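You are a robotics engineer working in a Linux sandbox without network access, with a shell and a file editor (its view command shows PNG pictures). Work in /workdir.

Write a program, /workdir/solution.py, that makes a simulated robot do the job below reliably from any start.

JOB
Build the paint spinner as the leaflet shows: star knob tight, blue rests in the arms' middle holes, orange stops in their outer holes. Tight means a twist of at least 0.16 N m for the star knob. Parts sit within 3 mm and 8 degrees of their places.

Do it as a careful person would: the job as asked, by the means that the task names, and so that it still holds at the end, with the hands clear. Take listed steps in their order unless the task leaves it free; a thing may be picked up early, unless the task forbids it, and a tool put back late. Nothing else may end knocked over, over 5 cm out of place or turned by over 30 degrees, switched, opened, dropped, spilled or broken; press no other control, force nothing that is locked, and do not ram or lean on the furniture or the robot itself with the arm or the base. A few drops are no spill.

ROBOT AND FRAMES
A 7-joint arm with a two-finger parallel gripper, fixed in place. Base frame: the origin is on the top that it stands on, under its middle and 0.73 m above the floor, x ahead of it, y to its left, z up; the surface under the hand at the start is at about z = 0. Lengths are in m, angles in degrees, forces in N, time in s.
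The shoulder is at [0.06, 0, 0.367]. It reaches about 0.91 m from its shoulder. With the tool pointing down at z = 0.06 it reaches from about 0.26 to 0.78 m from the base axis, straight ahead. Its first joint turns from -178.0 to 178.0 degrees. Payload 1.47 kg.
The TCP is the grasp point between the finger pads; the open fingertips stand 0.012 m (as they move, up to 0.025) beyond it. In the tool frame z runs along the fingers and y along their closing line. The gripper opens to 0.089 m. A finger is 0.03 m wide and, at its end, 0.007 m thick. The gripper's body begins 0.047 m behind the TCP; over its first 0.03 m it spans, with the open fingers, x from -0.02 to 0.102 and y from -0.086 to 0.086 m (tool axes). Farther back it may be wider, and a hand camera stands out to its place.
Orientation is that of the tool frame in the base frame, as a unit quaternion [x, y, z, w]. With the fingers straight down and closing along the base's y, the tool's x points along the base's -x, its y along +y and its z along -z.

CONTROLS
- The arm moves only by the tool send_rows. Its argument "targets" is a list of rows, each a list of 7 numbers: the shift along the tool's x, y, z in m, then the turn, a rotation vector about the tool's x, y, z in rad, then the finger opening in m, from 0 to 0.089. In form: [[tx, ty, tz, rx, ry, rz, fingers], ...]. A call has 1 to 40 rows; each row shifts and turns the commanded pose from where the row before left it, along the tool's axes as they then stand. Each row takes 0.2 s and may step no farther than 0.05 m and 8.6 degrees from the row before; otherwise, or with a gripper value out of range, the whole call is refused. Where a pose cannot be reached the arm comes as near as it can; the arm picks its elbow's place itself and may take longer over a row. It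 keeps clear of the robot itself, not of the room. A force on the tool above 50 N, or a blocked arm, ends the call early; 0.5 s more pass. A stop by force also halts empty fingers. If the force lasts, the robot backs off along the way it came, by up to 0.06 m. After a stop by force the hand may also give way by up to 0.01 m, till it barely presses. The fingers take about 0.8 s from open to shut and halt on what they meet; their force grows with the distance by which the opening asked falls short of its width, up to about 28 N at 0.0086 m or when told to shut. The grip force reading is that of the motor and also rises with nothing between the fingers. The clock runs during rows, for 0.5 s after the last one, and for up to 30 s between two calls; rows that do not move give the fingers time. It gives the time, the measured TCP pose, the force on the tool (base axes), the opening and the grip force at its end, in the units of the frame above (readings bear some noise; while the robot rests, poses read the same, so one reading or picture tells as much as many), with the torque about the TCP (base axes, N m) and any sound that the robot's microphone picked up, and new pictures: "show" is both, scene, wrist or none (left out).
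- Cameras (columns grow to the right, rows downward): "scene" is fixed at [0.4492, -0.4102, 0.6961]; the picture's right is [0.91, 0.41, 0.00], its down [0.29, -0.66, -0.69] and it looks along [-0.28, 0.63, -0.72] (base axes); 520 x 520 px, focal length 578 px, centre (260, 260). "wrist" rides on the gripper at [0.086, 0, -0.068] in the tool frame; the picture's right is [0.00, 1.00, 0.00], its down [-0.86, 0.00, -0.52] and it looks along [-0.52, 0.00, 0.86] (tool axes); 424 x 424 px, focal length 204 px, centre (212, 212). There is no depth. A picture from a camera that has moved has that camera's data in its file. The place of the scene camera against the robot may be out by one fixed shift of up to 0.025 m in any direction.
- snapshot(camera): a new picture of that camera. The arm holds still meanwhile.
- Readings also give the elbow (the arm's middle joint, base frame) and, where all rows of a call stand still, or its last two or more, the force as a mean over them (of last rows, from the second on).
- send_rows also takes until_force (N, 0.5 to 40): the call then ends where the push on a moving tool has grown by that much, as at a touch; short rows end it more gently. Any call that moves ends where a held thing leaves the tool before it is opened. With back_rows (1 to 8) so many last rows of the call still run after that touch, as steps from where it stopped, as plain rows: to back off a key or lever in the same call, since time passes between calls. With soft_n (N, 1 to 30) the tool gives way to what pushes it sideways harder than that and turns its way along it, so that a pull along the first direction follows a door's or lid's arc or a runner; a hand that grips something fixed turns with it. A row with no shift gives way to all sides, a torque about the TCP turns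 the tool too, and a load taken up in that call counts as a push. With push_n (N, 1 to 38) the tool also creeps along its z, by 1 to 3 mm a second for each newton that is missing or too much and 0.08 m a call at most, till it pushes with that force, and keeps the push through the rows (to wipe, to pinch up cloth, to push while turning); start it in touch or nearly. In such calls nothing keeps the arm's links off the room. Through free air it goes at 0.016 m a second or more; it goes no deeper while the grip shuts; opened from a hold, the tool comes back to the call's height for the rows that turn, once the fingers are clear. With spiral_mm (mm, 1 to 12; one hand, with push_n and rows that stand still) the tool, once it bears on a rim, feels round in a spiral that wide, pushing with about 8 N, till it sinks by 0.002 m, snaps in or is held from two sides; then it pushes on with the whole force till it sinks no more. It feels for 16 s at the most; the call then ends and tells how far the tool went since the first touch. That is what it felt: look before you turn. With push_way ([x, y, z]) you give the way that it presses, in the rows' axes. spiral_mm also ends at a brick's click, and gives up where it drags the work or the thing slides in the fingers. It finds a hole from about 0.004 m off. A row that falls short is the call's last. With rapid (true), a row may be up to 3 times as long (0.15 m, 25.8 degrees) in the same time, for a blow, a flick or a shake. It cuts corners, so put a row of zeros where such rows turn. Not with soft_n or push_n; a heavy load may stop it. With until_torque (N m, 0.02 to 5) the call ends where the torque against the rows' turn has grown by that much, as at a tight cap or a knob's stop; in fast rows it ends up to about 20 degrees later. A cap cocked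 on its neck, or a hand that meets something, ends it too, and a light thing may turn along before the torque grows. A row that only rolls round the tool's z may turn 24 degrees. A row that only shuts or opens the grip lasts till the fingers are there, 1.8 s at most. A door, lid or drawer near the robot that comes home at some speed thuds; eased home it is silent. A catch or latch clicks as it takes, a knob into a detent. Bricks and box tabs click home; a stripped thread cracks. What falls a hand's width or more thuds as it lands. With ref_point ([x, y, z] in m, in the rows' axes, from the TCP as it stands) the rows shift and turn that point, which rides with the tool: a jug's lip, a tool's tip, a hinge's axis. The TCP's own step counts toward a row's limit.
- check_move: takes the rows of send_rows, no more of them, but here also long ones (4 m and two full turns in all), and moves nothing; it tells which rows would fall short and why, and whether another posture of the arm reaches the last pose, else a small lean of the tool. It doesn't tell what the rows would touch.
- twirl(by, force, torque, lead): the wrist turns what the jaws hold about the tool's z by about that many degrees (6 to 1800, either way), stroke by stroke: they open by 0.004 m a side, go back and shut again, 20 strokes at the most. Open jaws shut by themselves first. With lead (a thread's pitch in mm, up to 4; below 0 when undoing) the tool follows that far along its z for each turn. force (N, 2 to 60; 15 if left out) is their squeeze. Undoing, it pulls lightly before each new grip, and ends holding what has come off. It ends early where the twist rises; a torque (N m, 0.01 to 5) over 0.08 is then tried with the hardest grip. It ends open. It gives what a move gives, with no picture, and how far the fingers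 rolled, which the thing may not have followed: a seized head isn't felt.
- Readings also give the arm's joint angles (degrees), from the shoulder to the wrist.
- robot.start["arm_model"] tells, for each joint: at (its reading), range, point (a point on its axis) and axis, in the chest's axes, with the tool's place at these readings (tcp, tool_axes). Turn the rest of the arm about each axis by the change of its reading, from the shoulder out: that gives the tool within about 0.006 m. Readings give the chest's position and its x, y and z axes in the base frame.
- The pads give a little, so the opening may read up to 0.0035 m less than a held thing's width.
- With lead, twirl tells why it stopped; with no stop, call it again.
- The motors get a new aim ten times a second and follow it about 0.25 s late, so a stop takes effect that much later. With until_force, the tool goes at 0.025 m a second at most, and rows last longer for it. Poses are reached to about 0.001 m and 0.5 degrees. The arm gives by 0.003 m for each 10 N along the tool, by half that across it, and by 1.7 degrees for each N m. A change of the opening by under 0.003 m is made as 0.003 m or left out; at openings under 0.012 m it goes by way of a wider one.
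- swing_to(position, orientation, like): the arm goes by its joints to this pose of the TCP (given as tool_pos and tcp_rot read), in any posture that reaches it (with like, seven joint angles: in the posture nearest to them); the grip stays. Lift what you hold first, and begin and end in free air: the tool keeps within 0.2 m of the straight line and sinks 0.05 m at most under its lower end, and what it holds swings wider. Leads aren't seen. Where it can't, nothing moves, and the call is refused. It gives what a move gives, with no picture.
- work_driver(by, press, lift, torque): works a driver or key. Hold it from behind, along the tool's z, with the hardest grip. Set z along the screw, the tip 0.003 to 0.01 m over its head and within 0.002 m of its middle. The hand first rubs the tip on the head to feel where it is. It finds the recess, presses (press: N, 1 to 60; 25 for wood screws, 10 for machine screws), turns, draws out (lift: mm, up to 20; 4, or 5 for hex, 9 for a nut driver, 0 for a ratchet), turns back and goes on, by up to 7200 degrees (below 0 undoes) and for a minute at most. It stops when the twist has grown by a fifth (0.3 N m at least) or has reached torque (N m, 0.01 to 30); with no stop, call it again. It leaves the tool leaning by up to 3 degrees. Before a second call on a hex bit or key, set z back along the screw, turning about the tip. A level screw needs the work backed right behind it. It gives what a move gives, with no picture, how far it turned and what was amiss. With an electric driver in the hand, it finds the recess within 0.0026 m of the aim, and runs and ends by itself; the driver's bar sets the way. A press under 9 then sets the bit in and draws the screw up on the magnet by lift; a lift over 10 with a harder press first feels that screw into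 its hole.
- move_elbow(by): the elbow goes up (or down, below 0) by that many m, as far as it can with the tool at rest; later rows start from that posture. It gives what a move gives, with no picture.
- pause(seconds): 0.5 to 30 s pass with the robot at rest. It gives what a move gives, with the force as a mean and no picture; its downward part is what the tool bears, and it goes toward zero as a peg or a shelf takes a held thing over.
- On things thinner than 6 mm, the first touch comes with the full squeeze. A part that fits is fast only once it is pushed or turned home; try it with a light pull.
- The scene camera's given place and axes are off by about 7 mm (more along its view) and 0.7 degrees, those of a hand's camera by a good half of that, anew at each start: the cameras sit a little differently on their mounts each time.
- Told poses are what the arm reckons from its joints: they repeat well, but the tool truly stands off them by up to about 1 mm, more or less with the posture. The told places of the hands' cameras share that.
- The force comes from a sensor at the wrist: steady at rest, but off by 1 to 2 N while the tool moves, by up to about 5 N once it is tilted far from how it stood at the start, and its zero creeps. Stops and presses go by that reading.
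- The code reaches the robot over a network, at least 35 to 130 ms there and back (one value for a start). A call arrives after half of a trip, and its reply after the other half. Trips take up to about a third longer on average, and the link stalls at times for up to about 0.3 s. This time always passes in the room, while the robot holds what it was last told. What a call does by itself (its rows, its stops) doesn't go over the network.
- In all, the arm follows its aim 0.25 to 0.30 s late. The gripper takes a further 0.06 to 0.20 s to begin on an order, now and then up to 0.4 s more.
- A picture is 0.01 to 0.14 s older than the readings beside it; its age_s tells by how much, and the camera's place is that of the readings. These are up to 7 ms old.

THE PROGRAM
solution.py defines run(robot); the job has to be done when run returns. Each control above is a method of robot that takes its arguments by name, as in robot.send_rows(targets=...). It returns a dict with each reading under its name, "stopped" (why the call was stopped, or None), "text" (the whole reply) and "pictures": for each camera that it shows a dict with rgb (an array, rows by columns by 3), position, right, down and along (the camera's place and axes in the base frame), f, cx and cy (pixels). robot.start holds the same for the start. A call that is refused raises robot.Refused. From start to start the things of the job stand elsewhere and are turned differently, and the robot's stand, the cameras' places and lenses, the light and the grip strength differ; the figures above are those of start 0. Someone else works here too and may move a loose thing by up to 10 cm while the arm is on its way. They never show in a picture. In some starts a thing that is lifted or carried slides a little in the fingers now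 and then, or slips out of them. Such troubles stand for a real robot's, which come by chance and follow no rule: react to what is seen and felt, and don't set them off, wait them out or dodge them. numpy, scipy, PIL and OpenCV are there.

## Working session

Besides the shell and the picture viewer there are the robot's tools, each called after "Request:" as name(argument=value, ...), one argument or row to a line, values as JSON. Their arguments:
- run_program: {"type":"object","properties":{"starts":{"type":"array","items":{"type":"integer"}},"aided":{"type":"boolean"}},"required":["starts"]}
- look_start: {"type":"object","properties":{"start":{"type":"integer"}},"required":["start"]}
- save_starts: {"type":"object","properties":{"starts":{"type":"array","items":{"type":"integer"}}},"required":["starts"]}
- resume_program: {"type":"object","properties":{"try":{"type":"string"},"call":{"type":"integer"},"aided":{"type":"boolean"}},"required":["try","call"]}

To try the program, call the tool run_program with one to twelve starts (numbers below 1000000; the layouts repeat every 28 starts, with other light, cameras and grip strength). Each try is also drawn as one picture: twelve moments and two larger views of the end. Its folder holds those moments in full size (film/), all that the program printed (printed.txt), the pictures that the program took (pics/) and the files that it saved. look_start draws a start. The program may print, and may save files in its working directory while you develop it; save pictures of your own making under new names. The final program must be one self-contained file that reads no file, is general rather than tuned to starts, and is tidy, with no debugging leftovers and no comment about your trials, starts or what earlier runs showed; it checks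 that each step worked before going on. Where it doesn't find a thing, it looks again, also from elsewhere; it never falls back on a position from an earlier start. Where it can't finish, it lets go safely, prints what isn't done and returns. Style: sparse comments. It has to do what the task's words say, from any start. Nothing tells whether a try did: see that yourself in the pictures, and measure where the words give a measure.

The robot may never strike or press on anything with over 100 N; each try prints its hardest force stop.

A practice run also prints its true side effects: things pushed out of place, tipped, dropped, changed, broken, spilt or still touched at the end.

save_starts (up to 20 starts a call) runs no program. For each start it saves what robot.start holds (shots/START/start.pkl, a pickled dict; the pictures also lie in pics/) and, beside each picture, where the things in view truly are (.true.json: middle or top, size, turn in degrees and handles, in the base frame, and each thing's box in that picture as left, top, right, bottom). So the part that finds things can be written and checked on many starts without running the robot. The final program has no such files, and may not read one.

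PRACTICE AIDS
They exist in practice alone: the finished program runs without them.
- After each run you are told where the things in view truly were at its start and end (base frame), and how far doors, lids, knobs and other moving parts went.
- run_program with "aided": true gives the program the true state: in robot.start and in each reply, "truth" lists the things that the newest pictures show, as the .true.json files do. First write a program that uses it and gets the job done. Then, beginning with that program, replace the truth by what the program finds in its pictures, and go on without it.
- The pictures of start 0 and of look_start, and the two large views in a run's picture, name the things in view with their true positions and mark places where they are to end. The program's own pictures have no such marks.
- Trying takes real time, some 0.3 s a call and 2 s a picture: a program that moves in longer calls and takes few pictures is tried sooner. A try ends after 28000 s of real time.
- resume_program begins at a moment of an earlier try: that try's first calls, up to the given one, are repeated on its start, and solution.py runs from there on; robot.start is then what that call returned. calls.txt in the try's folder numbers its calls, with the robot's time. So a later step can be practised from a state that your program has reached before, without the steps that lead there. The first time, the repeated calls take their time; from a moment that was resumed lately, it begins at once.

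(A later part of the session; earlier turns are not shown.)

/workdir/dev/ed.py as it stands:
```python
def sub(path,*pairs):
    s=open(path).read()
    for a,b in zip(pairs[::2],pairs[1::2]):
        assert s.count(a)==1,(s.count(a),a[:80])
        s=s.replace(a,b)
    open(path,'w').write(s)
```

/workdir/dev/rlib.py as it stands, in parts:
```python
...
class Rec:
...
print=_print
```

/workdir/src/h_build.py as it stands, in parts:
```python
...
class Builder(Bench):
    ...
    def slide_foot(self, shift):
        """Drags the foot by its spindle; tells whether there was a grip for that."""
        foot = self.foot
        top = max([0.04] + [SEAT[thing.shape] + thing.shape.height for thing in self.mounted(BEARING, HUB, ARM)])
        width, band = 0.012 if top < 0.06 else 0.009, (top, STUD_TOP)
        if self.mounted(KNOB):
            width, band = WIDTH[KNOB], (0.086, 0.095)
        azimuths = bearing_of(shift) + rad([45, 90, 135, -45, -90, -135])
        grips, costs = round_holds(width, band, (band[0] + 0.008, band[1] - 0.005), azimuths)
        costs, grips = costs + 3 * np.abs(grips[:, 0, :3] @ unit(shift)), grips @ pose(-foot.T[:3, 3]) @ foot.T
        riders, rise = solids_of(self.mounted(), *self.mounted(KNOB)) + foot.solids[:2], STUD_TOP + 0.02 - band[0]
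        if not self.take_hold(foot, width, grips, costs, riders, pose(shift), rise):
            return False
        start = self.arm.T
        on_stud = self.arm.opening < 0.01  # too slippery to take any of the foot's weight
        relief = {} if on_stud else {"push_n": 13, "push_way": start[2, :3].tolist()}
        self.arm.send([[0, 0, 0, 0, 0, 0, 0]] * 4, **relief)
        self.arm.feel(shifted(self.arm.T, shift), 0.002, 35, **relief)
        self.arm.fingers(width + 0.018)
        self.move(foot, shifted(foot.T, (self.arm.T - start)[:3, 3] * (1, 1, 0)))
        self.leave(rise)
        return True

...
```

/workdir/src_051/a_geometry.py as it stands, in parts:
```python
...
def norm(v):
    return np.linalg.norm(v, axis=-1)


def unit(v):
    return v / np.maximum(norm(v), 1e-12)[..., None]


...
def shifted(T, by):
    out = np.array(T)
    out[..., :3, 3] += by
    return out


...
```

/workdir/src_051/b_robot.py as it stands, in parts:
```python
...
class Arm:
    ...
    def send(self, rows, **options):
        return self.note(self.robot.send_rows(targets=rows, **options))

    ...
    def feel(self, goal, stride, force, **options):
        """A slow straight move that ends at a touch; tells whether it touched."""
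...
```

```bash
cd /workdir; cut -c1-160 runs/059_start138/log.txt | sed -n 6,34p; python3 - <<'E'
exec(open('dev/rlib.py').read())
r=Rec('059_start138')
for i,(n,k,rep) in enumerate(r.log):
    if k.get('until_force')==35: print(i+1,len(k['targets']),rep['tool_pos'],rep['contact_force'],rep['width'],rep['grip_force'],rep['stopped'])
E
```

```text
[36 200s]  spinner 2 True err [-0.8 -1.4  0.5] tilt 0/0
[40 204s]  confirm err [-0.4 -1.1  0.6] tilt 0/0 true [192. 222.  43.]
[45 214s]  grasp foot tool az 120 lean -1 side -0 grip [ 0.3  0.  98.7] pitch -0.2 w 0.007
   stop 47 send_rows stopped in row 12: the force on the tool passed it [1.1, -0.4, 1.0] [0.2027, 0.2252, 0.0976]
[50 223s]  slid [39.8 23.   0. ] 0 err [10.7  3.3  0.6] tilt 0/0 true [192. 222.  43.]
[54 227s]  spinner 2 True err [ 0.1 -1.   0.9] tilt 0/0
[58 230s]  confirm err [-0.4 -1.   0.2] tilt 0/0 true [202. 227.  43.]
[62 239s]  grasp foot tool az -60 lean -15 side 0 grip [12.7  0.  68.5] pitch -14.9 w 0.0117
[67 250s]  slid [26.8 15.5  0. ] 0 err [22.7 11.6  0.2] tilt 0/0 true [202. 227.  43.]
[71 254s]  spinner 2 True err [-0.4 -1.6  0.5] tilt 0/0
[76 260s]  identify bearing 2 0.53 err [ 0.1 -1.1  0.2] tilt 0/0 true [ 21. 276.  13.]
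[80 264s]  confirm err [-0.1 -1.   0. ] tilt 0/0 true [ 21. 276.  13.]
[85 271s]  grasp bearing tool az 94 lean -0 side 0 grip [-0.1  0.  26.4] pitch -0.0 w 0.0335
[91 278s]  in hand 0.76 err [-1.  -1.2 -0.9] tilt 1/1 tool az 60 lean 0 side 0 grip [-0.6 -0.1 26. ] pitch -0.1 w 0.0335
[91 278s]  spinner 1 True err [-0.2 -1.3  0.2] tilt 0/0
   stop 97 send_rows stopped in row 14: the force on the tool changed b [0.6, -0.3, 0.0] [0.2245, 0.2395, 0.0971]
   stop 101 send_rows stopped in row 5: the force on the tool changed by [0.5, 0.1, 0.6] [0.2247, 0.2393, 0.0517]
[101 294s]  lower True -0.5 [0.5, 0.1, 0.6] [ 0. -0.  0.]
[108 303s]  spinner 2 True err [-0.5 -1.3  1. ] tilt 0/0
[108 303s]  seat bearing -0.3 0.63 err [-0.2 -0.9  0.7] tilt 0/0 true [225. 240.  31.]
[108 303s] MOUNTED bearing
>>> END calls 108 pictures 29
47 23 [0.2027, 0.2252, 0.0976] [1.1, -0.4, 1.0] 0.007 21.8 stopped in row 12: the force on the tool passed its limit at 50 N (the readings are from after the stop); the commanded pose is now the measured one
64 16 [0.2276, 0.234, 0.0856] [-5.9, -4.7, -6.7] 0.0117 22.0 None
```

```bash
cd /workdir; python3 - <<'E'
exec(open('dev/ed.py').read())
sub('src/h_build.py','''        on_stud = self.arm.opening < 0.01  # too slippery to take any of the foot's weight
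        relief = {} if on_stud else {"push_n": 13, "push_way": start[2, :3].tolist()}
        self.arm.send([[0, 0, 0, 0, 0, 0, 0]] * 4, **relief)
        self.arm.feel(shifted(self.arm.T, shift), 0.002, 35, **relief)
''','''        lift, stretch = (13, 0.2) if self.arm.opening > 0.01 else (4, 0.025)  # the pads creep up the short stud
        relief = {"push_n": lift, "push_way": start[2, :3].tolist()}
        self.arm.send([[0, 0, 0, 0, 0, 0, 0]] * 4, **relief)
        self.arm.feel(shifted(self.arm.T, unit(shift) * min(norm(shift), stretch)), 0.002, 35, **relief)
''')
E
dev/mk.sh "STOP_AT=50; VERBOSE=True
_run=run
def run(robot):
    robot.start={**robot.start,'pictures':robot.snapshot(camera='wrist')['pictures']}
    _run(robot)"
```

```text
(no output)
```

Request:
resume_program(
  try="052_start138",
  call=48,
  aided=true,
)

```text
start 138: the program ran to its end; ended at 299 s after 111 calls; force stops 0; side effects: none; picture: runs/060_start138/film.png
truly, at the start (base frame, m): spinner foot middle [0.226, 0.184, 0.043], turned -45.0 degrees; thrust bearing middle [0.021, 0.276, 0.013], turned -48.0 degrees; spinner hub middle [0.093, 0.313, 0.024], turned -50.0 degrees; spinner arm middle [0.021, 0.413, 0.015], turned 40.0 degrees; spinner arm middle [0.057, 0.371, 0.015], turned 40.0 degrees; blue canvas rest middle [0.314, -0.094, 0.017], turned 99.0 degrees; blue canvas rest middle [0.331, 0.013, 0.027], turned -42.0 degrees; blue canvas rest middle [0.436, 0.001, 0.017], turned -50.0 degrees; blue canvas rest middle [0.395, 0.084, 0.027], turned -42.0 degrees; orange canvas stop middle [0.336, -0.056, 0.034], turned -42.0 degrees; orange canvas stop middle [0.368, -0.02, 0.034], turned -42.0 degrees; orange canvas stop middle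 [0.4, 0.015, 0.034], turned -42.0 degrees; orange canvas stop middle [0.456, 0.109, 0.008], turned 132.0 degrees; star knob middle [0.177, 0.339, 0.02], turned 132.0 degrees; red tea towel middle [0.56, -0.097, 0.019], its own corners [[0.561, -0.046, 0.001], [0.475, -0.085, 0.024], [0.479, -0.14, 0.003], [0.655, -0.185, 0.001]], 33% lying open; peg board middle [0.366, 0.014, 0.011], turned -42.0 degrees
truly, at the end (base frame, m): spinner foot middle [0.221, 0.242, 0.043], turned -44.0 degrees; thrust bearing middle [0.221, 0.242, 0.031], turned -92.0 degrees; spinner hub middle [0.093, 0.313, 0.024], turned -50.0 degrees; spinner arm middle [0.021, 0.413, 0.015], turned 40.0 degrees; spinner arm middle [0.057, 0.371, 0.015], turned 40.0 degrees; blue canvas rest middle [0.314, -0.094, 0.017], turned 99.0 degrees; blue canvas rest middle [0.331, 0.013, 0.027], turned -42.0 degrees; blue canvas rest middle [0.436, 0.001, 0.017], turned -50.0 degrees; orange canvas stop middle [0.336, -0.056, 0.034], turned -42.0 degrees; orange canvas stop middle [0.368, -0.02, 0.034], turned -42.0 degrees; orange canvas stop middle [0.4, 0.015, 0.034], turned -42.0 degrees; orange canvas stop middle [0.456, 0.109, 0.008], turned 132.0 degrees; star knob middle [0.177, 0.339, 0.02], turned 132.0 degrees; spinner parts board middle [0.065, 0.362, 0.004], turned -50.0 degrees; spinner leaflet middle [0.509, 0.278, 0.133], turned -48.0 degrees; peg board middle [0.366, 0.014, 0.011], turned -42.0 degrees
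END calls 110 pictures 29
```

```bash
cd /workdir; cut -c1-160 runs/060_start138/log.txt | sed -n 6,34p; python3 - <<'E'
exec(open('dev/rlib.py').read())
r=Rec('060_start138')
for i,(n,k,rep) in enumerate(r.log):
    if k.get('push_n') : print(i+1,k['push_n'],len(k['targets']),rep['tool_pos'],rep['contact_force'],rep['width'],rep['grip_force'],rep['stopped'])
E
```

```text
[36 191s]  spinner 2 True err [-0.8 -1.3  0.5] tilt 0/0
[40 195s]  confirm err [-0.5 -1.3  0.5] tilt 0/0 true [192. 222.  43.]
[48 207s]  grasp foot tool az 120 lean -0 side -0 grip [-1.1  0.  98.7] pitch -0.2 w 0.007
[53 217s]  slid [39.8 23.   0. ] 0 err [15.4  5.5  0.5] tilt 0/0 true [192. 222.  43.]
[57 222s]  spinner 2 True err [-0.2 -1.1  0.4] tilt 0/0
[61 227s]  confirm err [ 0.  -1.4  0.6] tilt 0/0 true [207. 229.  43.]
[67 238s]  grasp foot tool az 135 lean -1 side 0 grip [ 0.   0.  72.1] pitch -0.1 w 0.0121
[72 248s]  slid [16.6 16.6  0. ] 0 err [14.4 12.5  0.6] tilt 0/0 true [207. 229.  43.]
[76 252s]  spinner 2 True err [ 0.3 -0.8  0.5] tilt 0/0
[81 259s]  identify bearing 2 0.53 err [ 0.3 -1.2 -0.1] tilt 0/0 true [ 21. 276.  13.]
[85 262s]  confirm err [ 0.2 -1.2 -0.2] tilt 0/0 true [ 21. 276.  13.]
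[89 269s]  grasp bearing tool az 91 lean 0 side 0 grip [-0.1  0.  26.3] pitch 0.0 w 0.0331
[95 276s]  in hand 0.77 err [-0.8 -1.1  0.4] tilt 0/0 tool az 45 lean 0 side 0 grip [-0.3 -0.2 26. ] pitch -0.2 w 0.0331
[95 276s]  spinner 1 True err [ 0.1 -0.6  0.3] tilt 0/0
   stop 103 send_rows stopped in row 4: the force on the tool changed by [1.1, 1.0, 0.8] [0.2206, 0.2411, 0.0521]
[103 289s]  lower True -0.2 [1.1, 1.0, 0.8] [ 0. -0.  0.]
[110 299s]  spinner 2 True err [ 0.1 -0.6  0.6] tilt 0/0
[110 299s]  seat bearing -0.3 0.60 err [ 0.1 -1.1  0.3] tilt 0/0 true [221. 242.  31.]
[110 299s] MOUNTED bearing
>>> END calls 110 pictures 29
49 4 4 [0.191, 0.2219, 0.0993] [1.5, 1.2, -0.8] 0.007 21.9 None
50 4 13 [0.207, 0.2287, 0.1061] [-9.8, -7.3, 1.3] 0.007 22.1 None
68 13 4 [0.2057, 0.226, 0.0745] [0.2, -2.2, -13.4] 0.0121 21.8 None
69 13 12 [0.2213, 0.2415, 0.0836] [-3.9, -4.5, -9.5] 0.0121 22.0 None
```

```bash
cd /workdir; cat src/*.py > solution.py; python3 -c "import ast;ast.parse(open('solution.py').read())"; awk 'length>120' solution.py | wc -l; diff solution_052.py solution.py; cp solution.py solution_061.py
```

```text
0
1363c1363
< WIDTH = {BEARING: 0.034, HUB: 0.055, ARM: 0.028, KNOB: 0.035, REST: 0.022, STOP: 0.016}
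---
> WIDTH = {FOOT: 0.008, BEARING: 0.034, HUB: 0.055, ARM: 0.028, KNOB: 0.035, REST: 0.022, STOP: 0.016}
1720c1720
<         if not min(access.width, WIDTH.get(thing.shape, 1)) - 0.0045 < self.arm.opening < access.width + 0.0045:
---
>         if not min(access.width, WIDTH[thing.shape]) - 0.0045 < self.arm.opening < access.width + 0.0045:
2071,2073c2071,2074
<         bearing_weight = {"push_n": 13, "push_way": start[2, :3].tolist()}
<         self.arm.send([[0, 0, 0, 0, 0, 0, 0]] * 4, **bearing_weight)
<         self.arm.feel(shifted(self.arm.T, shift), 0.002, 35, **bearing_weight)
---
>         lift, stretch = (13, 0.2) if self.arm.opening > 0.01 else (4, 0.025)  # the pads creep up the short stud
>         relief = {"push_n": lift, "push_way": start[2, :3].tolist()}
>         self.arm.send([[0, 0, 0, 0, 0, 0, 0]] * 4, **relief)
>         self.arm.feel(shifted(self.arm.T, unit(shift) * min(norm(shift), stretch)), 0.002, 35, **relief)
```

Request:
run_program(
  starts=[144,145,146,147,148,149,150,151,152,153,154,155],
  aided=false,
)

```text
start 144: the program ran to its end; ended at 911 s after 526 calls; force stops 0; side effects: none; picture: runs/061_start144/film.png
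truly, at the start (base frame, m): spinner foot middle [0.226, 0.184, 0.043], turned -45.0 degrees; thrust bearing middle [0.045, 0.26, 0.013], turned -45.0 degrees; spinner hub middle [0.129, 0.335, 0.024], turned 7.0 degrees; spinner arm middle [0.019, 0.412, 0.015], turned 45.0 degrees; spinner arm middle [0.059, 0.373, 0.015], turned 45.0 degrees; blue canvas rest middle [0.339, -0.098, 0.017], turned 175.0 degrees; blue canvas rest middle [0.387, -0.05, 0.017], turned 50.0 degrees; blue canvas rest middle [0.462, 0.029, 0.012], turned -126.0 degrees; blue canvas rest middle [0.397, 0.086, 0.027], turned -45.0 degrees; orange canvas stop middle [0.331, -0.051, 0.034], turned -45.0 degrees; orange canvas stop middle [0.365, -0.017, 0.034], turned -45.0 degrees; orange canvas stop middle [0.399, 0.017, 0.034], turned -45.0 degrees; orange canvas stop middle [0.417, 0.117, 0.024], turned -60.0 degrees; star knob middle [0.195, 0.399, 0.02], turned -170.0 degrees; spinner parts board middle [0.067, 0.364, 0.004], turned -45.0 degrees; yellow t-shirt middle [-0.054, 0.575, 0.031], its own corners (two of the hem, then the upper outer ends) [[-0.084, 0.589, 0.009], [-0.071, 0.566, 0.001], [-0.073, 0.472, 0.001], [-0.002, 0.664, 0.002]], the middle of its top edge [-0.011, 0.556, 0.002], 21% lying open
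truly, at the end (base frame, m): spinner foot middle [0.255, 0.213, 0.043], turned -45.0 degrees; spinner hub middle [0.255, 0.213, 0.052], turned -29.0 degrees; spinner arm middle [0.255, 0.214, 0.065], turned 61.0 degrees; spinner arm middle [0.255, 0.214, 0.065], turned -28.0 degrees; blue canvas rest middle [0.184, 0.252, 0.077], turned 16.0 degrees; blue canvas rest middle [0.293, 0.284, 0.077], turned 147.0 degrees; blue canvas rest middle [0.325, 0.176, 0.077], turned 1.0 degrees; blue canvas rest middle [0.217, 0.144, 0.077], turned -60.0 degrees; orange canvas stop middle [0.308, 0.311, 0.084], turned 18.0 degrees; orange canvas stop middle [0.351, 0.162, 0.084], turned -74.0 degrees; orange canvas stop middle [0.158, 0.266, 0.084], turned 98.0 degrees; orange canvas stop middle [0.203, 0.118, 0.084], turned -11.0 degrees; star knob middle [0.255, 0.213, 0.085], turned 167.0 degrees; spinner leaflet middle [0.46, 0.377, 0.133], turned -46.0 degrees; spinner parts board middle [0.067, 0.364, 0.004], turned -45.0 degrees; peg board middle [0.364, 0.018, 0.011], turned -45.0 degrees
The paint spinner is built.

start 145: the program ran to its end; ended at 829 s after 490 calls; force stops 0; side effects: none; picture: runs/061_start145/film.png
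truly, at the start (base frame, m): spinner foot middle [0.226, 0.184, 0.043], turned -45.0 degrees; thrust bearing middle [0.016, 0.27, 0.013], turned -58.0 degrees; spinner hub middle [0.124, 0.343, 0.024], turned 99.0 degrees; spinner arm middle [0.025, 0.424, 0.015], turned 32.0 degrees; spinner arm middle [0.055, 0.377, 0.015], turned 32.0 degrees; blue canvas rest middle [0.262, 0.007, 0.017], turned 179.0 degrees; blue canvas rest middle [0.33, 0.018, 0.027], turned -45.0 degrees; blue canvas rest middle [0.363, 0.052, 0.027], turned -45.0 degrees; blue canvas rest middle [0.375, 0.125, 0.017], turned -142.0 degrees; orange canvas stop middle [0.331, -0.051, 0.034], turned -45.0 degrees; orange canvas stop middle [0.365, -0.017, 0.034], turned -45.0 degrees; orange canvas stop middle [0.399, 0.017, 0.034], turned -45.0 degrees; orange canvas stop middle [0.431, 0.109, 0.024], turned -68.0 degrees; star knob middle [0.223, 0.37, 0.02], turned 27.0 degrees; peg board middle [0.364, 0.018, 0.011], turned -45.0 degrees; red tea towel middle [0.56, -0.097, 0.019], its own corners [[0.561, -0.046, 0.001], [0.475, -0.085, 0.024], [0.479, -0.14, 0.003], [0.655, -0.185, 0.001]], 33% lying open
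truly, at the end (base frame, m): spinner foot middle [0.237, 0.22, 0.043], turned -44.0 degrees; spinner hub middle [0.237, 0.22, 0.052], turned 66.0 degrees; spinner arm middle [0.236, 0.221, 0.065], turned 156.0 degrees; spinner arm middle [0.236, 0.22, 0.065], turned 66.0 degrees; blue canvas rest middle [0.203, 0.148, 0.077], turned -56.0 degrees; blue canvas rest middle [0.269, 0.293, 0.077], turned 33.0 degrees; blue canvas rest middle [0.309, 0.188, 0.077], turned -64.0 degrees; blue canvas rest middle [0.163, 0.253, 0.077], turned -120.0 degrees; orange canvas stop middle [0.282, 0.321, 0.084], turned 23.0 degrees; orange canvas stop middle [0.337, 0.176, 0.084], turned -75.0 degrees; orange canvas stop middle [0.135, 0.265, 0.084], turned 108.0 degrees; orange canvas stop middle [0.191, 0.12, 0.084], turned -14.0 degrees; star knob middle [0.237, 0.22, 0.085], turned -26.0 degrees; spinner parts board middle [0.061, 0.366, 0.004], turned -58.0 degrees; spinner leaflet middle [0.457, 0.367, 0.133], turned -45.0 degrees; peg board middle [0.364, 0.018, 0.011], turned -45.0 degrees
The paint spinner is built.

start 146: the program ran to its end; ended at 839 s after 493 calls; force stops 0; side effects: none; picture: runs/061_start146/film.png
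truly, at the start (base frame, m): spinner foot middle [0.226, 0.184, 0.043], turned -45.0 degrees; spinner hub middle [0.099, 0.316, 0.024], turned -3.0 degrees; spinner arm middle [0.054, 0.467, 0.015], turned 40.0 degrees; spinner arm middle [0.059, 0.372, 0.015], turned 33.0 degrees; blue canvas rest middle [0.338, -0.099, 0.017], turned -163.0 degrees; blue canvas rest middle [0.33, 0.018, 0.027], turned -45.0 degrees; blue canvas rest middle [0.363, 0.052, 0.027], turned -45.0 degrees; blue canvas rest middle [0.47, 0.027, 0.017], turned -42.0 degrees; orange canvas stop middle [0.331, -0.051, 0.034], turned -45.0 degrees; orange canvas stop middle [0.365, -0.017, 0.034], turned -45.0 degrees; orange canvas stop middle [0.399, 0.017, 0.034], turned -45.0 degrees; orange canvas stop middle [0.451, 0.074, 0.032], turned 124.0 degrees; star knob middle [0.204, 0.35, 0.02], turned -74.0 degrees; peg board middle [0.364, 0.018, 0.011], turned -45.0 degrees; red tea towel middle [0.56, -0.097, 0.019], its own corners [[0.561, -0.046, 0.001], [0.475, -0.085, 0.024], [0.479, -0.14, 0.003], [0.655, -0.185, 0.001]], 33% lying open; spinner leaflet middle [0.398, 0.433, 0.133], turned -46.0 degrees
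truly, at the end (base frame, m): spinner foot middle [0.258, 0.215, 0.043], turned -45.0 degrees; spinner hub middle [0.257, 0.216, 0.052], turned -31.0 degrees; spinner arm middle [0.258, 0.216, 0.065], turned -31.0 degrees; spinner arm middle [0.258, 0.216, 0.065], turned 59.0 degrees; blue canvas rest middle [0.3, 0.284, 0.077], turned -53.0 degrees; blue canvas rest middle [0.189, 0.256, 0.077], turned 113.0 degrees; blue canvas rest middle [0.217, 0.148, 0.077], turned 37.0 degrees; blue canvas rest middle [0.327, 0.175, 0.077], turned 168.0 degrees; orange canvas stop middle [0.315, 0.31, 0.084], turned 24.0 degrees; orange canvas stop middle [0.352, 0.16, 0.084], turned -71.0 degrees; orange canvas stop middle [0.163, 0.272, 0.084], turned 98.0 degrees; orange canvas stop middle [0.201, 0.122, 0.084], turned 167.0 degrees; star knob middle [0.258, 0.215, 0.085], turned -88.0 degrees; spinner leaflet middle [0.398, 0.433, 0.133], turned -46.0 degrees; spinner parts board middle [0.065, 0.362, 0.004], turned -57.0 degrees; peg board middle [0.364, 0.018, 0.011], turned -45.0 degrees
The paint spinner is built.

start 147: the program ran to its end; ended at 1027 s after 567 calls; force stops 0; side effects: none; picture: runs/061_start147/film.png
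truly, at the start (base frame, m): spinner foot middle [0.29, 0.02, 0.043], turned -90.0 degrees; thrust bearing middle [0.215, 0.202, 0.013], turned -90.0 degrees; spinner hub middle [0.295, 0.205, 0.024], turned -90.0 degrees; spinner arm middle [0.305, 0.328, 0.015], turned 0.0 degrees; spinner arm middle [0.305, 0.272, 0.015], turned 0.0 degrees; blue canvas rest middle [0.156, -0.177, 0.011], turned 70.0 degrees; blue canvas rest middle [0.244, -0.17, 0.027], turned -89.0 degrees; blue canvas rest middle [0.292, -0.169, 0.027], turned -89.0 degrees; blue canvas rest middle [0.351, -0.14, 0.025], turned 48.0 degrees; orange canvas stop middle [0.197, -0.221, 0.034], turned -89.0 degrees; orange canvas stop middle [0.245, -0.22, 0.034], turned -89.0 degrees; orange canvas stop middle [0.293, -0.219, 0.034], turned -89.0 degrees; orange canvas stop middle [0.341, -0.218, 0.034], turned -89.0 degrees; star knob middle [0.443, 0.193, 0.02], turned -111.0 degrees; spinner parts board middle [0.305, 0.26, 0.004], turned -90.0 degrees; yellow t-shirt middle [0.368, 0.494, 0.031], its own corners (two of the hem, then the upper outer ends) [[0.357, 0.526, 0.009], [0.35, 0.5, 0.001], [0.282, 0.436, 0.001], [0.468, 0.522, 0.002]], the middle of its top edge [0.385, 0.451, 0.002], 21% lying open
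truly, at the end (base frame, m): spinner foot middle [0.289, 0.02, 0.043], turned -91.0 degrees; spinner hub middle [0.289, 0.02, 0.052], turned -131.0 degrees; spinner arm middle [0.289, 0.021, 0.065], turned -132.0 degrees; spinner arm middle [0.289, 0.021, 0.065], turned 138.0 degrees; blue canvas rest middle [0.348, -0.032, 0.077], turned 116.0 degrees; blue canvas rest middle [0.236, -0.039, 0.077], turned -15.0 degrees; blue canvas rest middle [0.229, 0.073, 0.077], turned -12.0 degrees; blue canvas rest middle [0.342, 0.08, 0.077], turned -159.0 degrees; orange canvas stop middle [0.362, 0.103, 0.084], turned 4.0 degrees; orange canvas stop middle [0.371, -0.052, 0.084], turned -77.0 degrees; orange canvas stop middle [0.216, -0.062, 0.084], turned -104.0 degrees; orange canvas stop middle [0.206, 0.094, 0.084], turned -57.0 degrees; star knob middle [0.289, 0.02, 0.085], turned -130.0 degrees; peg board middle [0.268, -0.195, 0.011], turned -89.0 degrees; spinner leaflet middle [0.609, -0.008, 0.133], turned -89.0 degrees; spinner parts board middle [0.305, 0.26, 0.004], turned -90.0 degrees
Trying again: the arm stopped on its way: stopped in row 2: the held thing left the tool; the commanded pose is now the measured one
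The paint spinner is built.

start 148: the program ran to its end; ended at 860 s after 485 calls; force stops 0; side effects: none; picture: runs/061_start148/film.png
truly, at the start (base frame, m): spinner foot middle [0.226, 0.184, 0.043], turned -45.0 degrees; thrust bearing middle [0.045, 0.26, 0.013], turned -45.0 degrees; spinner hub middle [0.138, 0.305, 0.024], turned 164.0 degrees; spinner arm middle [0.019, 0.412, 0.015], turned 45.0 degrees; spinner arm middle [0.059, 0.373, 0.015], turned 45.0 degrees; blue canvas rest middle [0.272, 0.006, 0.025], turned -69.0 degrees; blue canvas rest middle [0.333, 0.023, 0.027], turned -47.0 degrees; blue canvas rest middle [0.367, 0.056, 0.027], turned -47.0 degrees; blue canvas rest middle [0.402, 0.089, 0.027], turned -47.0 degrees; orange canvas stop middle [0.332, -0.046, 0.034], turned -47.0 degrees; orange canvas stop middle [0.367, -0.013, 0.034], turned -47.0 degrees; orange canvas stop middle [0.402, 0.02, 0.034], turned -47.0 degrees; orange canvas stop middle [0.449, 0.112, 0.011], turned 128.0 degrees; star knob middle [0.185, 0.434, 0.02], turned -55.0 degrees; spinner parts board middle [0.067, 0.364, 0.004], turned -45.0 degrees; spinner leaflet middle [0.492, 0.295, 0.133], turned -52.0 degrees
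truly, at the end (base frame, m): spinner foot middle [0.255, 0.213, 0.043], turned -45.0 degrees; spinner hub middle [0.255, 0.213, 0.052], turned 149.0 degrees; spinner arm middle [0.256, 0.214, 0.065], turned 59.0 degrees; spinner arm middle [0.256, 0.213, 0.065], turned -31.0 degrees; blue canvas rest middle [0.214, 0.146, 0.077], turned 25.0 degrees; blue canvas rest middle [0.297, 0.282, 0.077], turned 18.0 degrees; blue canvas rest middle [0.324, 0.171, 0.077], turned -75.0 degrees; blue canvas rest middle [0.188, 0.255, 0.077], turned 85.0 degrees; orange canvas stop middle [0.313, 0.307, 0.084], turned 15.0 degrees; orange canvas stop middle [0.162, 0.27, 0.084], turned 107.0 degrees; orange canvas stop middle [0.198, 0.12, 0.084], turned 13.0 degrees; orange canvas stop middle [0.349, 0.156, 0.084], turned 16.0 degrees; star knob middle [0.255, 0.213, 0.085], turned -83.0 degrees; spinner leaflet middle [0.492, 0.295, 0.133], turned -52.0 degrees; spinner parts board middle [0.067, 0.364, 0.004], turned -45.0 degrees; peg board middle [0.367, 0.021, 0.011], turned -46.0 degrees
The paint spinner is built.

start 149: the program ran to its end; ended at 2298 s after 1292 calls; force stops 0; side effects: sp stop0 on the floor; picture: runs/061_start149/film.png
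truly, at the start (base frame, m): spinner foot middle [0.226, 0.184, 0.043], turned -45.0 degrees; thrust bearing middle [0.136, 0.351, 0.013], turned 7.0 degrees; spinner hub middle [0.093, 0.303, 0.024], turned -43.0 degrees; spinner arm middle [0.004, 0.436, 0.014], turned -129.0 degrees; spinner arm middle [0.051, 0.356, 0.015], turned 47.0 degrees; blue canvas rest middle [0.278, -0.059, 0.017], turned 1.0 degrees; blue canvas rest middle [0.325, 0.025, 0.027], turned -49.0 degrees; blue canvas rest middle [0.361, 0.057, 0.027], turned -49.0 degrees; blue canvas rest middle [0.397, 0.088, 0.027], turned -49.0 degrees; orange canvas stop middle [0.321, -0.044, 0.034], turned -49.0 degrees; orange canvas stop middle [0.357, -0.012, 0.034], turned -49.0 degrees; orange canvas stop middle [0.394, 0.019, 0.034], turned -49.0 degrees; orange canvas stop middle [0.44, 0.078, 0.032], turned -129.0 degrees; star knob middle [0.184, 0.398, 0.02], turned -133.0 degrees; red tea towel middle [0.56, -0.097, 0.019], its own corners [[0.561, -0.046, 0.001], [0.475, -0.085, 0.024], [0.479, -0.14, 0.003], [0.655, -0.185, 0.001]], 33% lying open; peg board middle [0.359, 0.022, 0.011], turned -49.0 degrees
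truly, at the end (base frame, m): spinner foot middle [0.257, 0.215, 0.043], turned -45.0 degrees; spinner hub middle [0.258, 0.215, 0.052], turned -120.0 degrees; spinner arm middle [0.257, 0.215, 0.065], turned 59.0 degrees; spinner arm middle [0.257, 0.215, 0.065], turned -30.0 degrees; blue canvas rest middle [0.298, 0.283, 0.077], turned 48.0 degrees; blue canvas rest middle [0.326, 0.175, 0.077], turned -68.0 degrees; blue canvas rest middle [0.189, 0.255, 0.077], turned 114.0 degrees; blue canvas rest middle [0.217, 0.146, 0.077], turned -2.0 degrees; orange canvas stop middle [0.314, 0.309, 0.084], turned 9.0 degrees; orange canvas stop middle [0.352, 0.16, 0.084], turned -86.0 degrees; orange canvas stop middle [0.162, 0.271, 0.084], turned 11.0 degrees; star knob middle [0.257, 0.215, 0.085], turned -157.0 degrees; spinner leaflet middle [0.408, 0.409, 0.133], turned -52.0 degrees; spinner parts board middle [0.06, 0.348, 0.004], turned -43.0 degrees; peg board middle [0.359, 0.022, 0.011], turned -49.0 degrees
Trying again: the arm stopped on its way: the held thing left the tool; the commanded pose is now the measured one
Trying again: no loose orange stop is to be seen
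Trying again: no loose orange stop is to be seen
Trying again: no loose orange stop is to be seen
Trying again: no loose orange stop is to be seen
Trying again: no loose orange stop is to be seen
Trying again: no loose orange stop is to be seen
Trying again: no loose orange stop is to be seen
Trying again: no loose orange stop is to be seen
Trying again: no loose orange stop is to be seen
Trying again: no loose orange stop is to be seen
Trying again: no loose orange stop is to be seen
Trying again: no loose orange stop is to be seen
Trying again: no loose orange stop is to be seen
Trying again: no loose orange stop is to be seen
Trying again: no loose orange stop is to be seen
Trying again: no loose orange stop is to be seen
Trying again: no loose orange stop is to be seen
Trying again: no loose orange stop is to be seen
Trying again: no loose orange stop is to be seen
Trying again: no loose orange stop is to be seen
Trying again: no loose orange stop is to be seen
Trying again: no loose orange stop is to be seen
Trying again: no loose orange stop is to be seen
Trying again: no loose orange stop is to be seen
Trying again: no loose orange stop is to be seen
Trying again: no loose orange stop is to be seen
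Trying again: no loose orange stop is to be seen
Trying again: no loose orange stop is to be seen
Trying again: no loose orange stop is to be seen
Trying again: no loose orange stop is to be seen
Trying again: no loose orange stop is to be seen
Trying again: no loose orange stop is to be seen
Trying again: no loose orange stop is to be seen
Trying again: no loose orange stop is to be seen
Trying again: no loose orange stop is to be seen
Not mounted: 1 orange stop.

start 150: the program ran to its end; ended at 914 s after 526 calls; force stops 0; side effects: none; picture: runs/061_start150/film.png
truly, at the start (base frame, m): spinner foot middle [0.226, 0.184, 0.043], turned -45.0 degrees; thrust bearing middle [0.045, 0.26, 0.013], turned -45.0 degrees; spinner hub middle [0.099, 0.318, 0.024], turned -45.0 degrees; spinner arm middle [0.019, 0.412, 0.015], turned 45.0 degrees; spinner arm middle [0.059, 0.373, 0.015], turned 45.0 degrees; blue canvas rest middle [0.26, -0.003, 0.017], turned 145.0 degrees; blue canvas rest middle [0.331, 0.015, 0.027], turned -41.0 degrees; blue canvas rest middle [0.363, 0.051, 0.027], turned -41.0 degrees; blue canvas rest middle [0.385, 0.188, 0.011], turned 11.0 degrees; orange canvas stop middle [0.338, -0.054, 0.034], turned -41.0 degrees; orange canvas stop middle [0.369, -0.018, 0.034], turned -41.0 degrees; orange canvas stop middle [0.4, 0.018, 0.034], turned -41.0 degrees; orange canvas stop middle [0.432, 0.055, 0.034], turned -41.0 degrees; star knob middle [0.187, 0.431, 0.02], turned -116.0 degrees; spinner leaflet middle [0.397, 0.436, 0.133], turned -44.0 degrees; spinner parts board middle [0.067, 0.364, 0.004], turned -45.0 degrees
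truly, at the end (base frame, m): spinner foot middle [0.268, 0.193, 0.043], turned -43.0 degrees; spinner hub middle [0.268, 0.192, 0.052], turned -38.0 degrees; spinner arm middle [0.268, 0.192, 0.065], turned 53.0 degrees; spinner arm middle [0.268, 0.193, 0.065], turned -37.0 degrees; blue canvas rest middle [0.22, 0.129, 0.077], turned -176.0 degrees; blue canvas rest middle [0.331, 0.144, 0.077], turned -80.0 degrees; blue canvas rest middle [0.204, 0.241, 0.077], turned 134.0 degrees; blue canvas rest middle [0.315, 0.256, 0.077], turned 30.0 degrees; orange canvas stop middle [0.333, 0.28, 0.084], turned 4.0 degrees; orange canvas stop middle [0.355, 0.125, 0.084], turned -79.0 degrees; orange canvas stop middle [0.18, 0.26, 0.084], turned 92.0 degrees; orange canvas stop middle [0.202, 0.105, 0.084], turned 10.0 degrees; star knob middle [0.268, 0.193, 0.085], turned -159.0 degrees; spinner leaflet middle [0.397, 0.436, 0.133], turned -44.0 degrees; peg board middle [0.366, 0.016, 0.011], turned -41.0 degrees; spinner parts board middle [0.067, 0.364, 0.004], turned -45.0 degrees
The paint spinner is built.

start 151: the program ran to its end; ended at 958 s after 536 calls; force stops 0; side effects: none; picture: runs/061_start151/film.png
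truly, at the start (base frame, m): spinner foot middle [0.226, 0.184, 0.043], turned -45.0 degrees; thrust bearing middle [0.047, 0.279, 0.013], turned 43.0 degrees; spinner hub middle [0.086, 0.322, 0.024], turned -43.0 degrees; spinner arm middle [0.003, 0.414, 0.015], turned 47.0 degrees; spinner arm middle [0.044, 0.375, 0.015], turned 47.0 degrees; blue canvas rest middle [0.253, 0.017, 0.011], turned 66.0 degrees; blue canvas rest middle [0.33, 0.018, 0.027], turned -45.0 degrees; blue canvas rest middle [0.363, 0.052, 0.027], turned -45.0 degrees; blue canvas rest middle [0.367, 0.104, 0.017], turned 140.0 degrees; orange canvas stop middle [0.331, -0.051, 0.034], turned -45.0 degrees; orange canvas stop middle [0.365, -0.017, 0.034], turned -45.0 degrees; orange canvas stop middle [0.399, 0.017, 0.034], turned -45.0 degrees; orange canvas stop middle [0.428, 0.117, 0.024], turned -16.0 degrees; star knob middle [0.151, 0.349, 0.02], turned -78.0 degrees; spinner leaflet middle [0.41, 0.392, 0.133], turned -49.0 degrees; peg board middle [0.364, 0.018, 0.011], turned -45.0 degrees
truly, at the end (base frame, m): spinner foot middle [0.246, 0.218, 0.043], turned -45.0 degrees; spinner hub middle [0.246, 0.218, 0.052], turned -115.0 degrees; spinner arm middle [0.246, 0.219, 0.065], turned 65.0 degrees; spinner arm middle [0.246, 0.219, 0.065], turned -25.0 degrees; blue canvas rest middle [0.318, 0.185, 0.077], turned 93.0 degrees; blue canvas rest middle [0.28, 0.291, 0.077], turned 30.0 degrees; blue canvas rest middle [0.173, 0.252, 0.077], turned 106.0 degrees; blue canvas rest middle [0.212, 0.146, 0.077], turned -121.0 degrees; orange canvas stop middle [0.292, 0.319, 0.084], turned 22.0 degrees; orange canvas stop middle [0.346, 0.173, 0.084], turned -74.0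 degrees; orange canvas stop middle [0.146, 0.264, 0.084], turned 110.0 degrees; orange canvas stop middle [0.201, 0.119, 0.084], turned 42.0 degrees; star knob middle [0.246, 0.218, 0.085], turned -99.0 degrees; spinner leaflet middle [0.41, 0.392, 0.133], turned -49.0 degrees; spinner parts board middle [0.053, 0.367, 0.004], turned -43.0 degrees; peg board middle [0.364, 0.018, 0.011], turned -45.0 degrees
The paint spinner is built.

start 152: the program ran to its end; ended at 963 s after 550 calls; force stops 1, the hardest at 50 N; side effects: none; picture: runs/061_start152/film.png
truly, at the start (base frame, m): spinner foot middle [0.226, 0.184, 0.043], turned -45.0 degrees; thrust bearing middle [0.022, 0.278, 0.013], turned -54.0 degrees; spinner hub middle [0.085, 0.328, 0.024], turned -54.0 degrees; spinner arm middle [0.02, 0.433, 0.015], turned 36.0 degrees; spinner arm middle [0.053, 0.388, 0.015], turned 36.0 degrees; blue canvas rest middle [0.317, -0.081, 0.017], turned 45.0 degrees; blue canvas rest middle [0.333, 0.024, 0.027], turned -38.0 degrees; blue canvas rest middle [0.431, -0.085, 0.011], turned 47.0 degrees; blue canvas rest middle [0.388, 0.135, 0.025], turned -50.0 degrees; orange canvas stop middle [0.343, -0.045, 0.034], turned -38.0 degrees; orange canvas stop middle [0.372, -0.007, 0.034], turned -38.0 degrees; orange canvas stop middle [0.402, 0.031, 0.034], turned -38.0 degrees; orange canvas stop middle [0.431, 0.069, 0.034], turned -38.0 degrees; star knob middle [0.173, 0.394, 0.02], turned -123.0 degrees; spinner leaflet middle [0.432, 0.423, 0.133], turned -44.0 degrees; spinner parts board middle [0.06, 0.378, 0.004], turned -54.0 degrees
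truly, at the end (base frame, m): spinner foot middle [0.269, 0.191, 0.043], turned -49.0 degrees; spinner hub middle [0.268, 0.191, 0.052], turned -139.0 degrees; spinner arm middle [0.268, 0.191, 0.065], turned 131.0 degrees; spinner arm middle [0.268, 0.191, 0.065], turned 41.0 degrees; blue canvas rest middle [0.328, 0.244, 0.077], turned 52.0 degrees; blue canvas rest middle [0.32, 0.131, 0.077], turned -57.0 degrees; blue canvas rest middle [0.216, 0.252, 0.077], turned -100.0 degrees; blue canvas rest middle [0.208, 0.139, 0.077], turned -54.0 degrees; orange canvas stop middle [0.352, 0.263, 0.084], turned -3.0 degrees; orange canvas stop middle [0.196, 0.274, 0.084], turned 84.0 degrees; orange canvas stop middle [0.34, 0.108, 0.084], turned -99.0 degrees; orange canvas stop middle [0.186, 0.119, 0.084], turned -12.0 degrees; star knob middle [0.269, 0.191, 0.085], turned -144.0 degrees; peg board middle [0.367, 0.027, 0.011], turned -38.0 degrees; spinner leaflet middle [0.432, 0.423, 0.133], turned -44.0 degrees; red tea towel middle [0.56, -0.097, 0.018], its own corners [[0.561, -0.046, 0.001], [0.475, -0.084, 0.024], [0.479, -0.14, 0.003], [0.655, -0.185, 0.001]], 33% lying open
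The paint spinner is built.

start 153: the program ran to its end; ended at 918 s after 547 calls; force stops 0; side effects: none; picture: runs/061_start153/film.png
truly, at the start (base frame, m): spinner foot middle [0.438, -0.028, 0.043], turned -45.0 degrees; thrust bearing middle [0.247, 0.052, 0.013], turned -45.0 degrees; spinner hub middle [0.317, 0.099, 0.024], turned -149.0 degrees; spinner arm middle [0.251, 0.253, 0.015], turned -139.0 degrees; spinner arm middle [0.261, 0.165, 0.015], turned 45.0 degrees; blue canvas rest middle [0.477, -0.218, 0.025], turned -112.0 degrees; blue canvas rest middle [0.542, -0.194, 0.027], turned -45.0 degrees; blue canvas rest middle [0.576, -0.16, 0.027], turned -45.0 degrees; blue canvas rest middle [0.585, -0.08, 0.014], turned -99.0 degrees; orange canvas stop middle [0.543, -0.263, 0.034], turned -45.0 degrees; orange canvas stop middle [0.577, -0.229, 0.034], turned -45.0 degrees; orange canvas stop middle [0.611, -0.195, 0.034], turned -45.0 degrees; orange canvas stop middle [0.645, -0.161, 0.034], turned -45.0 degrees; star knob middle [0.429, 0.225, 0.017], turned 137.0 degrees; spinner leaflet middle [0.704, 0.145, 0.133], turned -49.0 degrees; spinner parts board middle [0.269, 0.157, 0.004], turned -45.0 degrees
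truly, at the end (base frame, m): spinner foot middle [0.438, -0.028, 0.043], turned -45.0 degrees; spinner hub middle [0.439, -0.028, 0.052], turned -176.0 degrees; spinner arm middle [0.439, -0.028, 0.065], turned -176.0 degrees; spinner arm middle [0.439, -0.028, 0.065], turned -86.0 degrees; blue canvas rest middle [0.36, -0.034, 0.077], turned -81.0 degrees; blue canvas rest middle [0.518, -0.023, 0.077], turned -15.0 degrees; blue canvas rest middle [0.445, -0.108, 0.077], turned -113.0 degrees; blue canvas rest middle [0.433, 0.051, 0.077], turned -43.0 degrees; orange canvas stop middle [0.549, -0.02, 0.084], turned -32.0 degrees; orange canvas stop middle [0.447, -0.138, 0.084], turned -148.0 degrees; orange canvas stop middle [0.431, 0.081, 0.084], turned 56.0 degrees; orange canvas stop middle [0.33, -0.036, 0.084], turned -42.0 degrees; star knob middle [0.438, -0.028, 0.085], turned -9.0 degrees; peg board middle [0.575, -0.195, 0.011], turned -45.0 degrees; spinner leaflet middle [0.704, 0.145, 0.133], turned -49.0 degrees; spinner parts board middle [0.269, 0.157, 0.004], turned -45.0 degrees
The paint spinner is built.

start 154: the program ran to its end; ended at 921 s after 553 calls; force stops 0; side effects: none; picture: runs/061_start154/film.png
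truly, at the start (base frame, m): spinner foot middle [0.226, 0.184, 0.043], turned -45.0 degrees; thrust bearing middle [0.181, 0.445, 0.011], turned 157.0 degrees; spinner hub middle [0.07, 0.334, 0.024], turned -44.0 degrees; spinner arm middle [-0.011, 0.427, 0.015], turned 46.0 degrees; spinner arm middle [0.029, 0.388, 0.015], turned 46.0 degrees; blue canvas rest middle [0.243, -0.023, 0.017], turned -94.0 degrees; blue canvas rest middle [0.33, 0.018, 0.027], turned -45.0 degrees; blue canvas rest middle [0.445, 0.004, 0.017], turned -78.0 degrees; blue canvas rest middle [0.397, 0.086, 0.027], turned -45.0 degrees; orange canvas stop middle [0.331, -0.051, 0.034], turned -45.0 degrees; orange canvas stop middle [0.365, -0.017, 0.034], turned -45.0 degrees; orange canvas stop middle [0.399, 0.017, 0.034], turned -45.0 degrees; orange canvas stop middle [0.455, 0.091, 0.01], turned -48.0 degrees; star knob middle [0.134, 0.398, 0.02], turned -44.0 degrees; spinner parts board middle [0.038, 0.38, 0.004], turned -44.0 degrees; yellow t-shirt middle [-0.054, 0.575, 0.031], its own corners (two of the hem, then the upper outer ends) [[-0.084, 0.589, 0.009], [-0.071, 0.566, 0.001], [-0.073, 0.472, 0.001], [-0.002, 0.664, 0.002]], the middle of its top edge [-0.011, 0.556, 0.002], 21% lying open
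truly, at the end (base frame, m): spinner foot middle [0.255, 0.212, 0.043], turned -45.0 degrees; spinner hub middle [0.254, 0.211, 0.052], turned -122.0 degrees; spinner arm middle [0.255, 0.212, 0.065], turned 59.0 degrees; spinner arm middle [0.255, 0.212, 0.065], turned -32.0 degrees; blue canvas rest middle [0.213, 0.144, 0.077], turned -62.0 degrees; blue canvas rest middle [0.323, 0.17, 0.077], turned -66.0 degrees; blue canvas rest middle [0.296, 0.28, 0.077], turned -23.0 degrees; blue canvas rest middle [0.187, 0.253, 0.077], turned 98.0 degrees; orange canvas stop middle [0.312, 0.306, 0.084], turned 12.0 degrees; orange canvas stop middle [0.162, 0.269, 0.084], turned 105.0 degrees; orange canvas stop middle [0.198, 0.118, 0.084], turned 8.0 degrees; orange canvas stop middle [0.348, 0.154, 0.084], turned 88.0 degrees; star knob middle [0.255, 0.212, 0.085], turned -86.0 degrees; spinner leaflet middle [0.477, 0.33, 0.133], turned -55.0 degrees; spinner parts board middle [0.038, 0.38, 0.004], turned -44.0 degrees; peg board middle [0.364, 0.018, 0.011], turned -45.0 degrees
The paint spinner is built.

start 155: the program ran to its end; ended at 847 s after 478 calls; force stops 0; side effects: none; picture: runs/061_start155/film.png
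truly, at the start (base frame, m): spinner foot middle [0.226, 0.184, 0.043], turned -45.0 degrees; thrust bearing middle [0.149, 0.379, 0.013], turned -55.0 degrees; spinner hub middle [0.089, 0.329, 0.024], turned -49.0 degrees; spinner arm middle [0.015, 0.427, 0.015], turned 41.0 degrees; spinner arm middle [0.052, 0.385, 0.015], turned 41.0 degrees; blue canvas rest middle [0.356, -0.076, 0.017], turned 33.0 degrees; blue canvas rest middle [0.403, -0.033, 0.017], turned 47.0 degrees; blue canvas rest middle [0.367, 0.065, 0.027], turned -41.0 degrees; blue canvas rest middle [0.432, 0.121, 0.012], turned -66.0 degrees; orange canvas stop middle [0.342, -0.04, 0.034], turned -41.0 degrees; orange canvas stop middle [0.373, -0.004, 0.034], turned -41.0 degrees; orange canvas stop middle [0.405, 0.032, 0.034], turned -41.0 degrees; orange canvas stop middle [0.437, 0.068, 0.034], turned -41.0 degrees; star knob middle [0.201, 0.423, 0.02], turned -153.0 degrees; spinner leaflet middle [0.493, 0.341, 0.133], turned -49.0 degrees; spinner parts board middle [0.06, 0.376, 0.004], turned -49.0 degrees
truly, at the end (base frame, m): spinner foot middle [0.256, 0.213, 0.043], turned -45.0 degrees; spinner hub middle [0.256, 0.214, 0.052], turned -119.0 degrees; spinner arm middle [0.256, 0.213, 0.065], turned 61.0 degrees; spinner arm middle [0.256, 0.214, 0.065], turned -29.0 degrees; blue canvas rest middle [0.326, 0.175, 0.077], turned 56.0 degrees; blue canvas rest middle [0.294, 0.283, 0.077], turned 164.0 degrees; blue canvas rest middle [0.186, 0.252, 0.077], turned 117.0 degrees; blue canvas rest middle [0.218, 0.143, 0.077], turned 85.0 degrees; orange canvas stop middle [0.309, 0.309, 0.084], turned 20.0 degrees; orange canvas stop middle [0.352, 0.16, 0.084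], turned -76.0 degrees; orange canvas stop middle [0.16, 0.267, 0.084], turned 98.0 degrees; orange canvas stop middle [0.203, 0.117, 0.084], turned 17.0 degrees; star knob middle [0.256, 0.213, 0.085], turned -174.0 degrees; peg board middle [0.37, 0.03, 0.011], turned -41.0 degrees; spinner leaflet middle [0.493, 0.341, 0.133], turned -49.0 degrees; red tea towel middle [0.56, -0.097, 0.019], its own corners [[0.561, -0.046, 0.001], [0.475, -0.085, 0.024], [0.479, -0.14, 0.003], [0.655, -0.185, 0.001]], 33% lying open
The paint spinner is built.
```

```bash
cd /workdir; grep -n -i "stop\|left" runs/061_start149/calls.txt | head; grep -n -i "stop\|left" runs/061_start152/calls.txt | head; cat runs/061_start149/printed.txt | head -3; awk '{printf "%s:%s:%s ", $1,$2,substr($4,1,4)}' runs/061_start149/calls.txt | cut -c5500-8500; echo; sed -n 30,70p runs/061_start152/calls.txt | awk '{printf "%s:%s:%s ", $1,$2,substr($4,1,4)}'
```

```text
Trying again: the arm stopped on its way: the held thing left the tool; the commanded pose is now the measured one
Trying again: no loose orange stop is to be seen
Trying again: no loose orange stop is to be seen
7.7:send 379:708.8:send 380:709.6:swin 381:711.2:paus 382:713.5:swin 383:715.2:send 384:715.3:snap 385:718.1:swin 386:720.1:swin 387:720.2:snap 388:721.6:swin 389:721.7:snap 390:723.2:swin 391:723.2:snap 392:724.7:swin 393:724.8:snap 394:726.2:swin 395:726.3:snap 396:732.8:swin 397:732.9:snap 398:736.2:swin 399:736.3:snap 400:742.0:swin 401:742.1:snap 402:744.5:swin 403:744.6:snap 404:749.7:swin 405:749.8:snap 406:753.2:swin 407:753.3:snap 408:755.7:send 409:757.0:swin 410:759.7:swin 411:759.8:chec 412:759.9:snap 413:762.3:send 414:763.7:send 415:764.6:send 416:765.4:send 417:766.2:send 418:767.1:send 419:768.2:send 420:769.4:send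 421:770.7:send 422:771.7:send 423:773.7:swin 424:774.7:swin 425:774.8:chec 426:777.1:send 427:777.2:snap 428:779.0:send 429:779.9:send 430:780.7:send 431:781.5:send 432:782.4:send 433:785.8:send 434:786.8:send 435:788.5:send 436:789.5:send 437:789.6:snap 438:791.7:swin 439:791.8:snap 440:794.3:swin 441:794.4:snap 442:796.4:send 443:798.8:swin 444:798.9:chec 445:799.0:snap 446:801.4:send 447:802.9:send 448:804.2:send 449:805.5:send 450:806.7:send 451:807.9:send 452:810.1:swin 453:810.2:chec 454:812.7:send 455:812.8:snap 456:814.6:send 457:815.5:send 458:816.3:send 459:817.2:send 460:818.1:send 461:821.5:send 462:822.5:send 463:823.9:send 464:825.0:send 465:825.1:snap 466:827.0:swin 467:827.1:snap 468:830.2:swin 469:830.3:snap 470:832.1:send 471:834.6:swin 472:834.7:chec 473:834.8:snap 474:837.2:send 475:838.7:send 476:839.9:send 477:841.1:send 478:842.4:send 479:843.4:send 480:844.5:swin 481:847.7:swin 482:847.8:chec 483:850.3:send 484:850.4:snap 485:852.4:send 486:853.2:send 487:854.0:send 488:854.9:send 489:855.7:send 490:859.1:send 491:860.4:send 492:861.8:send 493:863.0:send 494:863.1:snap 495:865.7:swin 496:867.1:send 497:867.2:snap 498:869.5:swin 499:869.6:snap 500:871.8:swin 501:871.9:snap 502:874.1:swin 503:874.2:snap 504:875.7:swin 505:875.8:snap 506:877.2:swin 507:877.3:snap 508:878.7:swin 509:878.8:snap 510:881.1:swin 511:881.1:snap 512:888.6:swin 513:891.8:swin 514:891.9:snap 515:895.2:swin 516:895.3:snap 517:901.1:swin 518:901.2:snap 519:903.6:swin 520:903.7:snap 521:913.7:swin 522:913.8:snap 523:915.3:swin 524:915.4:snap 525:917.6:swin 526:917.8:snap 527:919.2:swin 528:919.3:snap 529:921.5:swin 530:921.6:snap 531:923.0:swin 532:923.1:snap 533:924.8:swin 534:924.9:snap 535:932.0:swin 536:934.5:swin 537:934.6:snap 538:937.9:swin 539:938.0:snap 540:943.8:swin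 541:943.9:snap 542:946.2:swin 543:946.3:snap 544:954.4:swin 545:954.5:snap 546:956.6:swin 547:956.7:snap 548:958.2:swin 549:958.3:snap 550:959.9:swin 551:960.0:snap 552:962.2:swin 553:962.3:snap 554:964.4:swin 555:965.6:swin 556:965.7:snap 557:972.6:swin 558:974.7:swin 559:974.8:snap 560:978.1:swin 561:978.2:snap 562:984.0:swin 563:984.1:snap 564:986.5:swin 565:986.6:snap 566:995.5:swin 567:995.6:snap 568:997.1:swin 569:997.2:snap 570:998.6:swin 571:998.7:snap 572:1000.2:swin 573:1000.3:snap 574:1001.7:swin 575:1001.8:snap 576:1003.2:swin 577:1003.3:snap 5

30:65.6:snap 31:68.5:swin 32:68.6:snap 33:86.5:swin 34:86.7:snap 35:89.5:swin 36:89.6:snap 37:91.9:swin 38:92.0:snap 39:95.2:swin 40:95.3:snap 41:97.5:swin 42:97.6:snap 43:100.2:swin 44:100.3:snap 45:102.1:send 46:103.7:swin 47:103.8:chec 48:103.9:snap 49:106.4:send 50:110.2:send 51:111.1:send 52:112.1:send 53:113.4:send 54:114.8:send 55:116.1:send 56:117.8:send 57:120.3:send 58:121.5:send 59:123.0:swin 60:123.1:snap 61:125.2:swin 62:125.3:snap 63:126.6:send 64:127.7:swin 65:130.3:swin 66:130.4:chec 67:130.5:snap 68:133.0:send 69:136.8:send 70:137.7:send 
```

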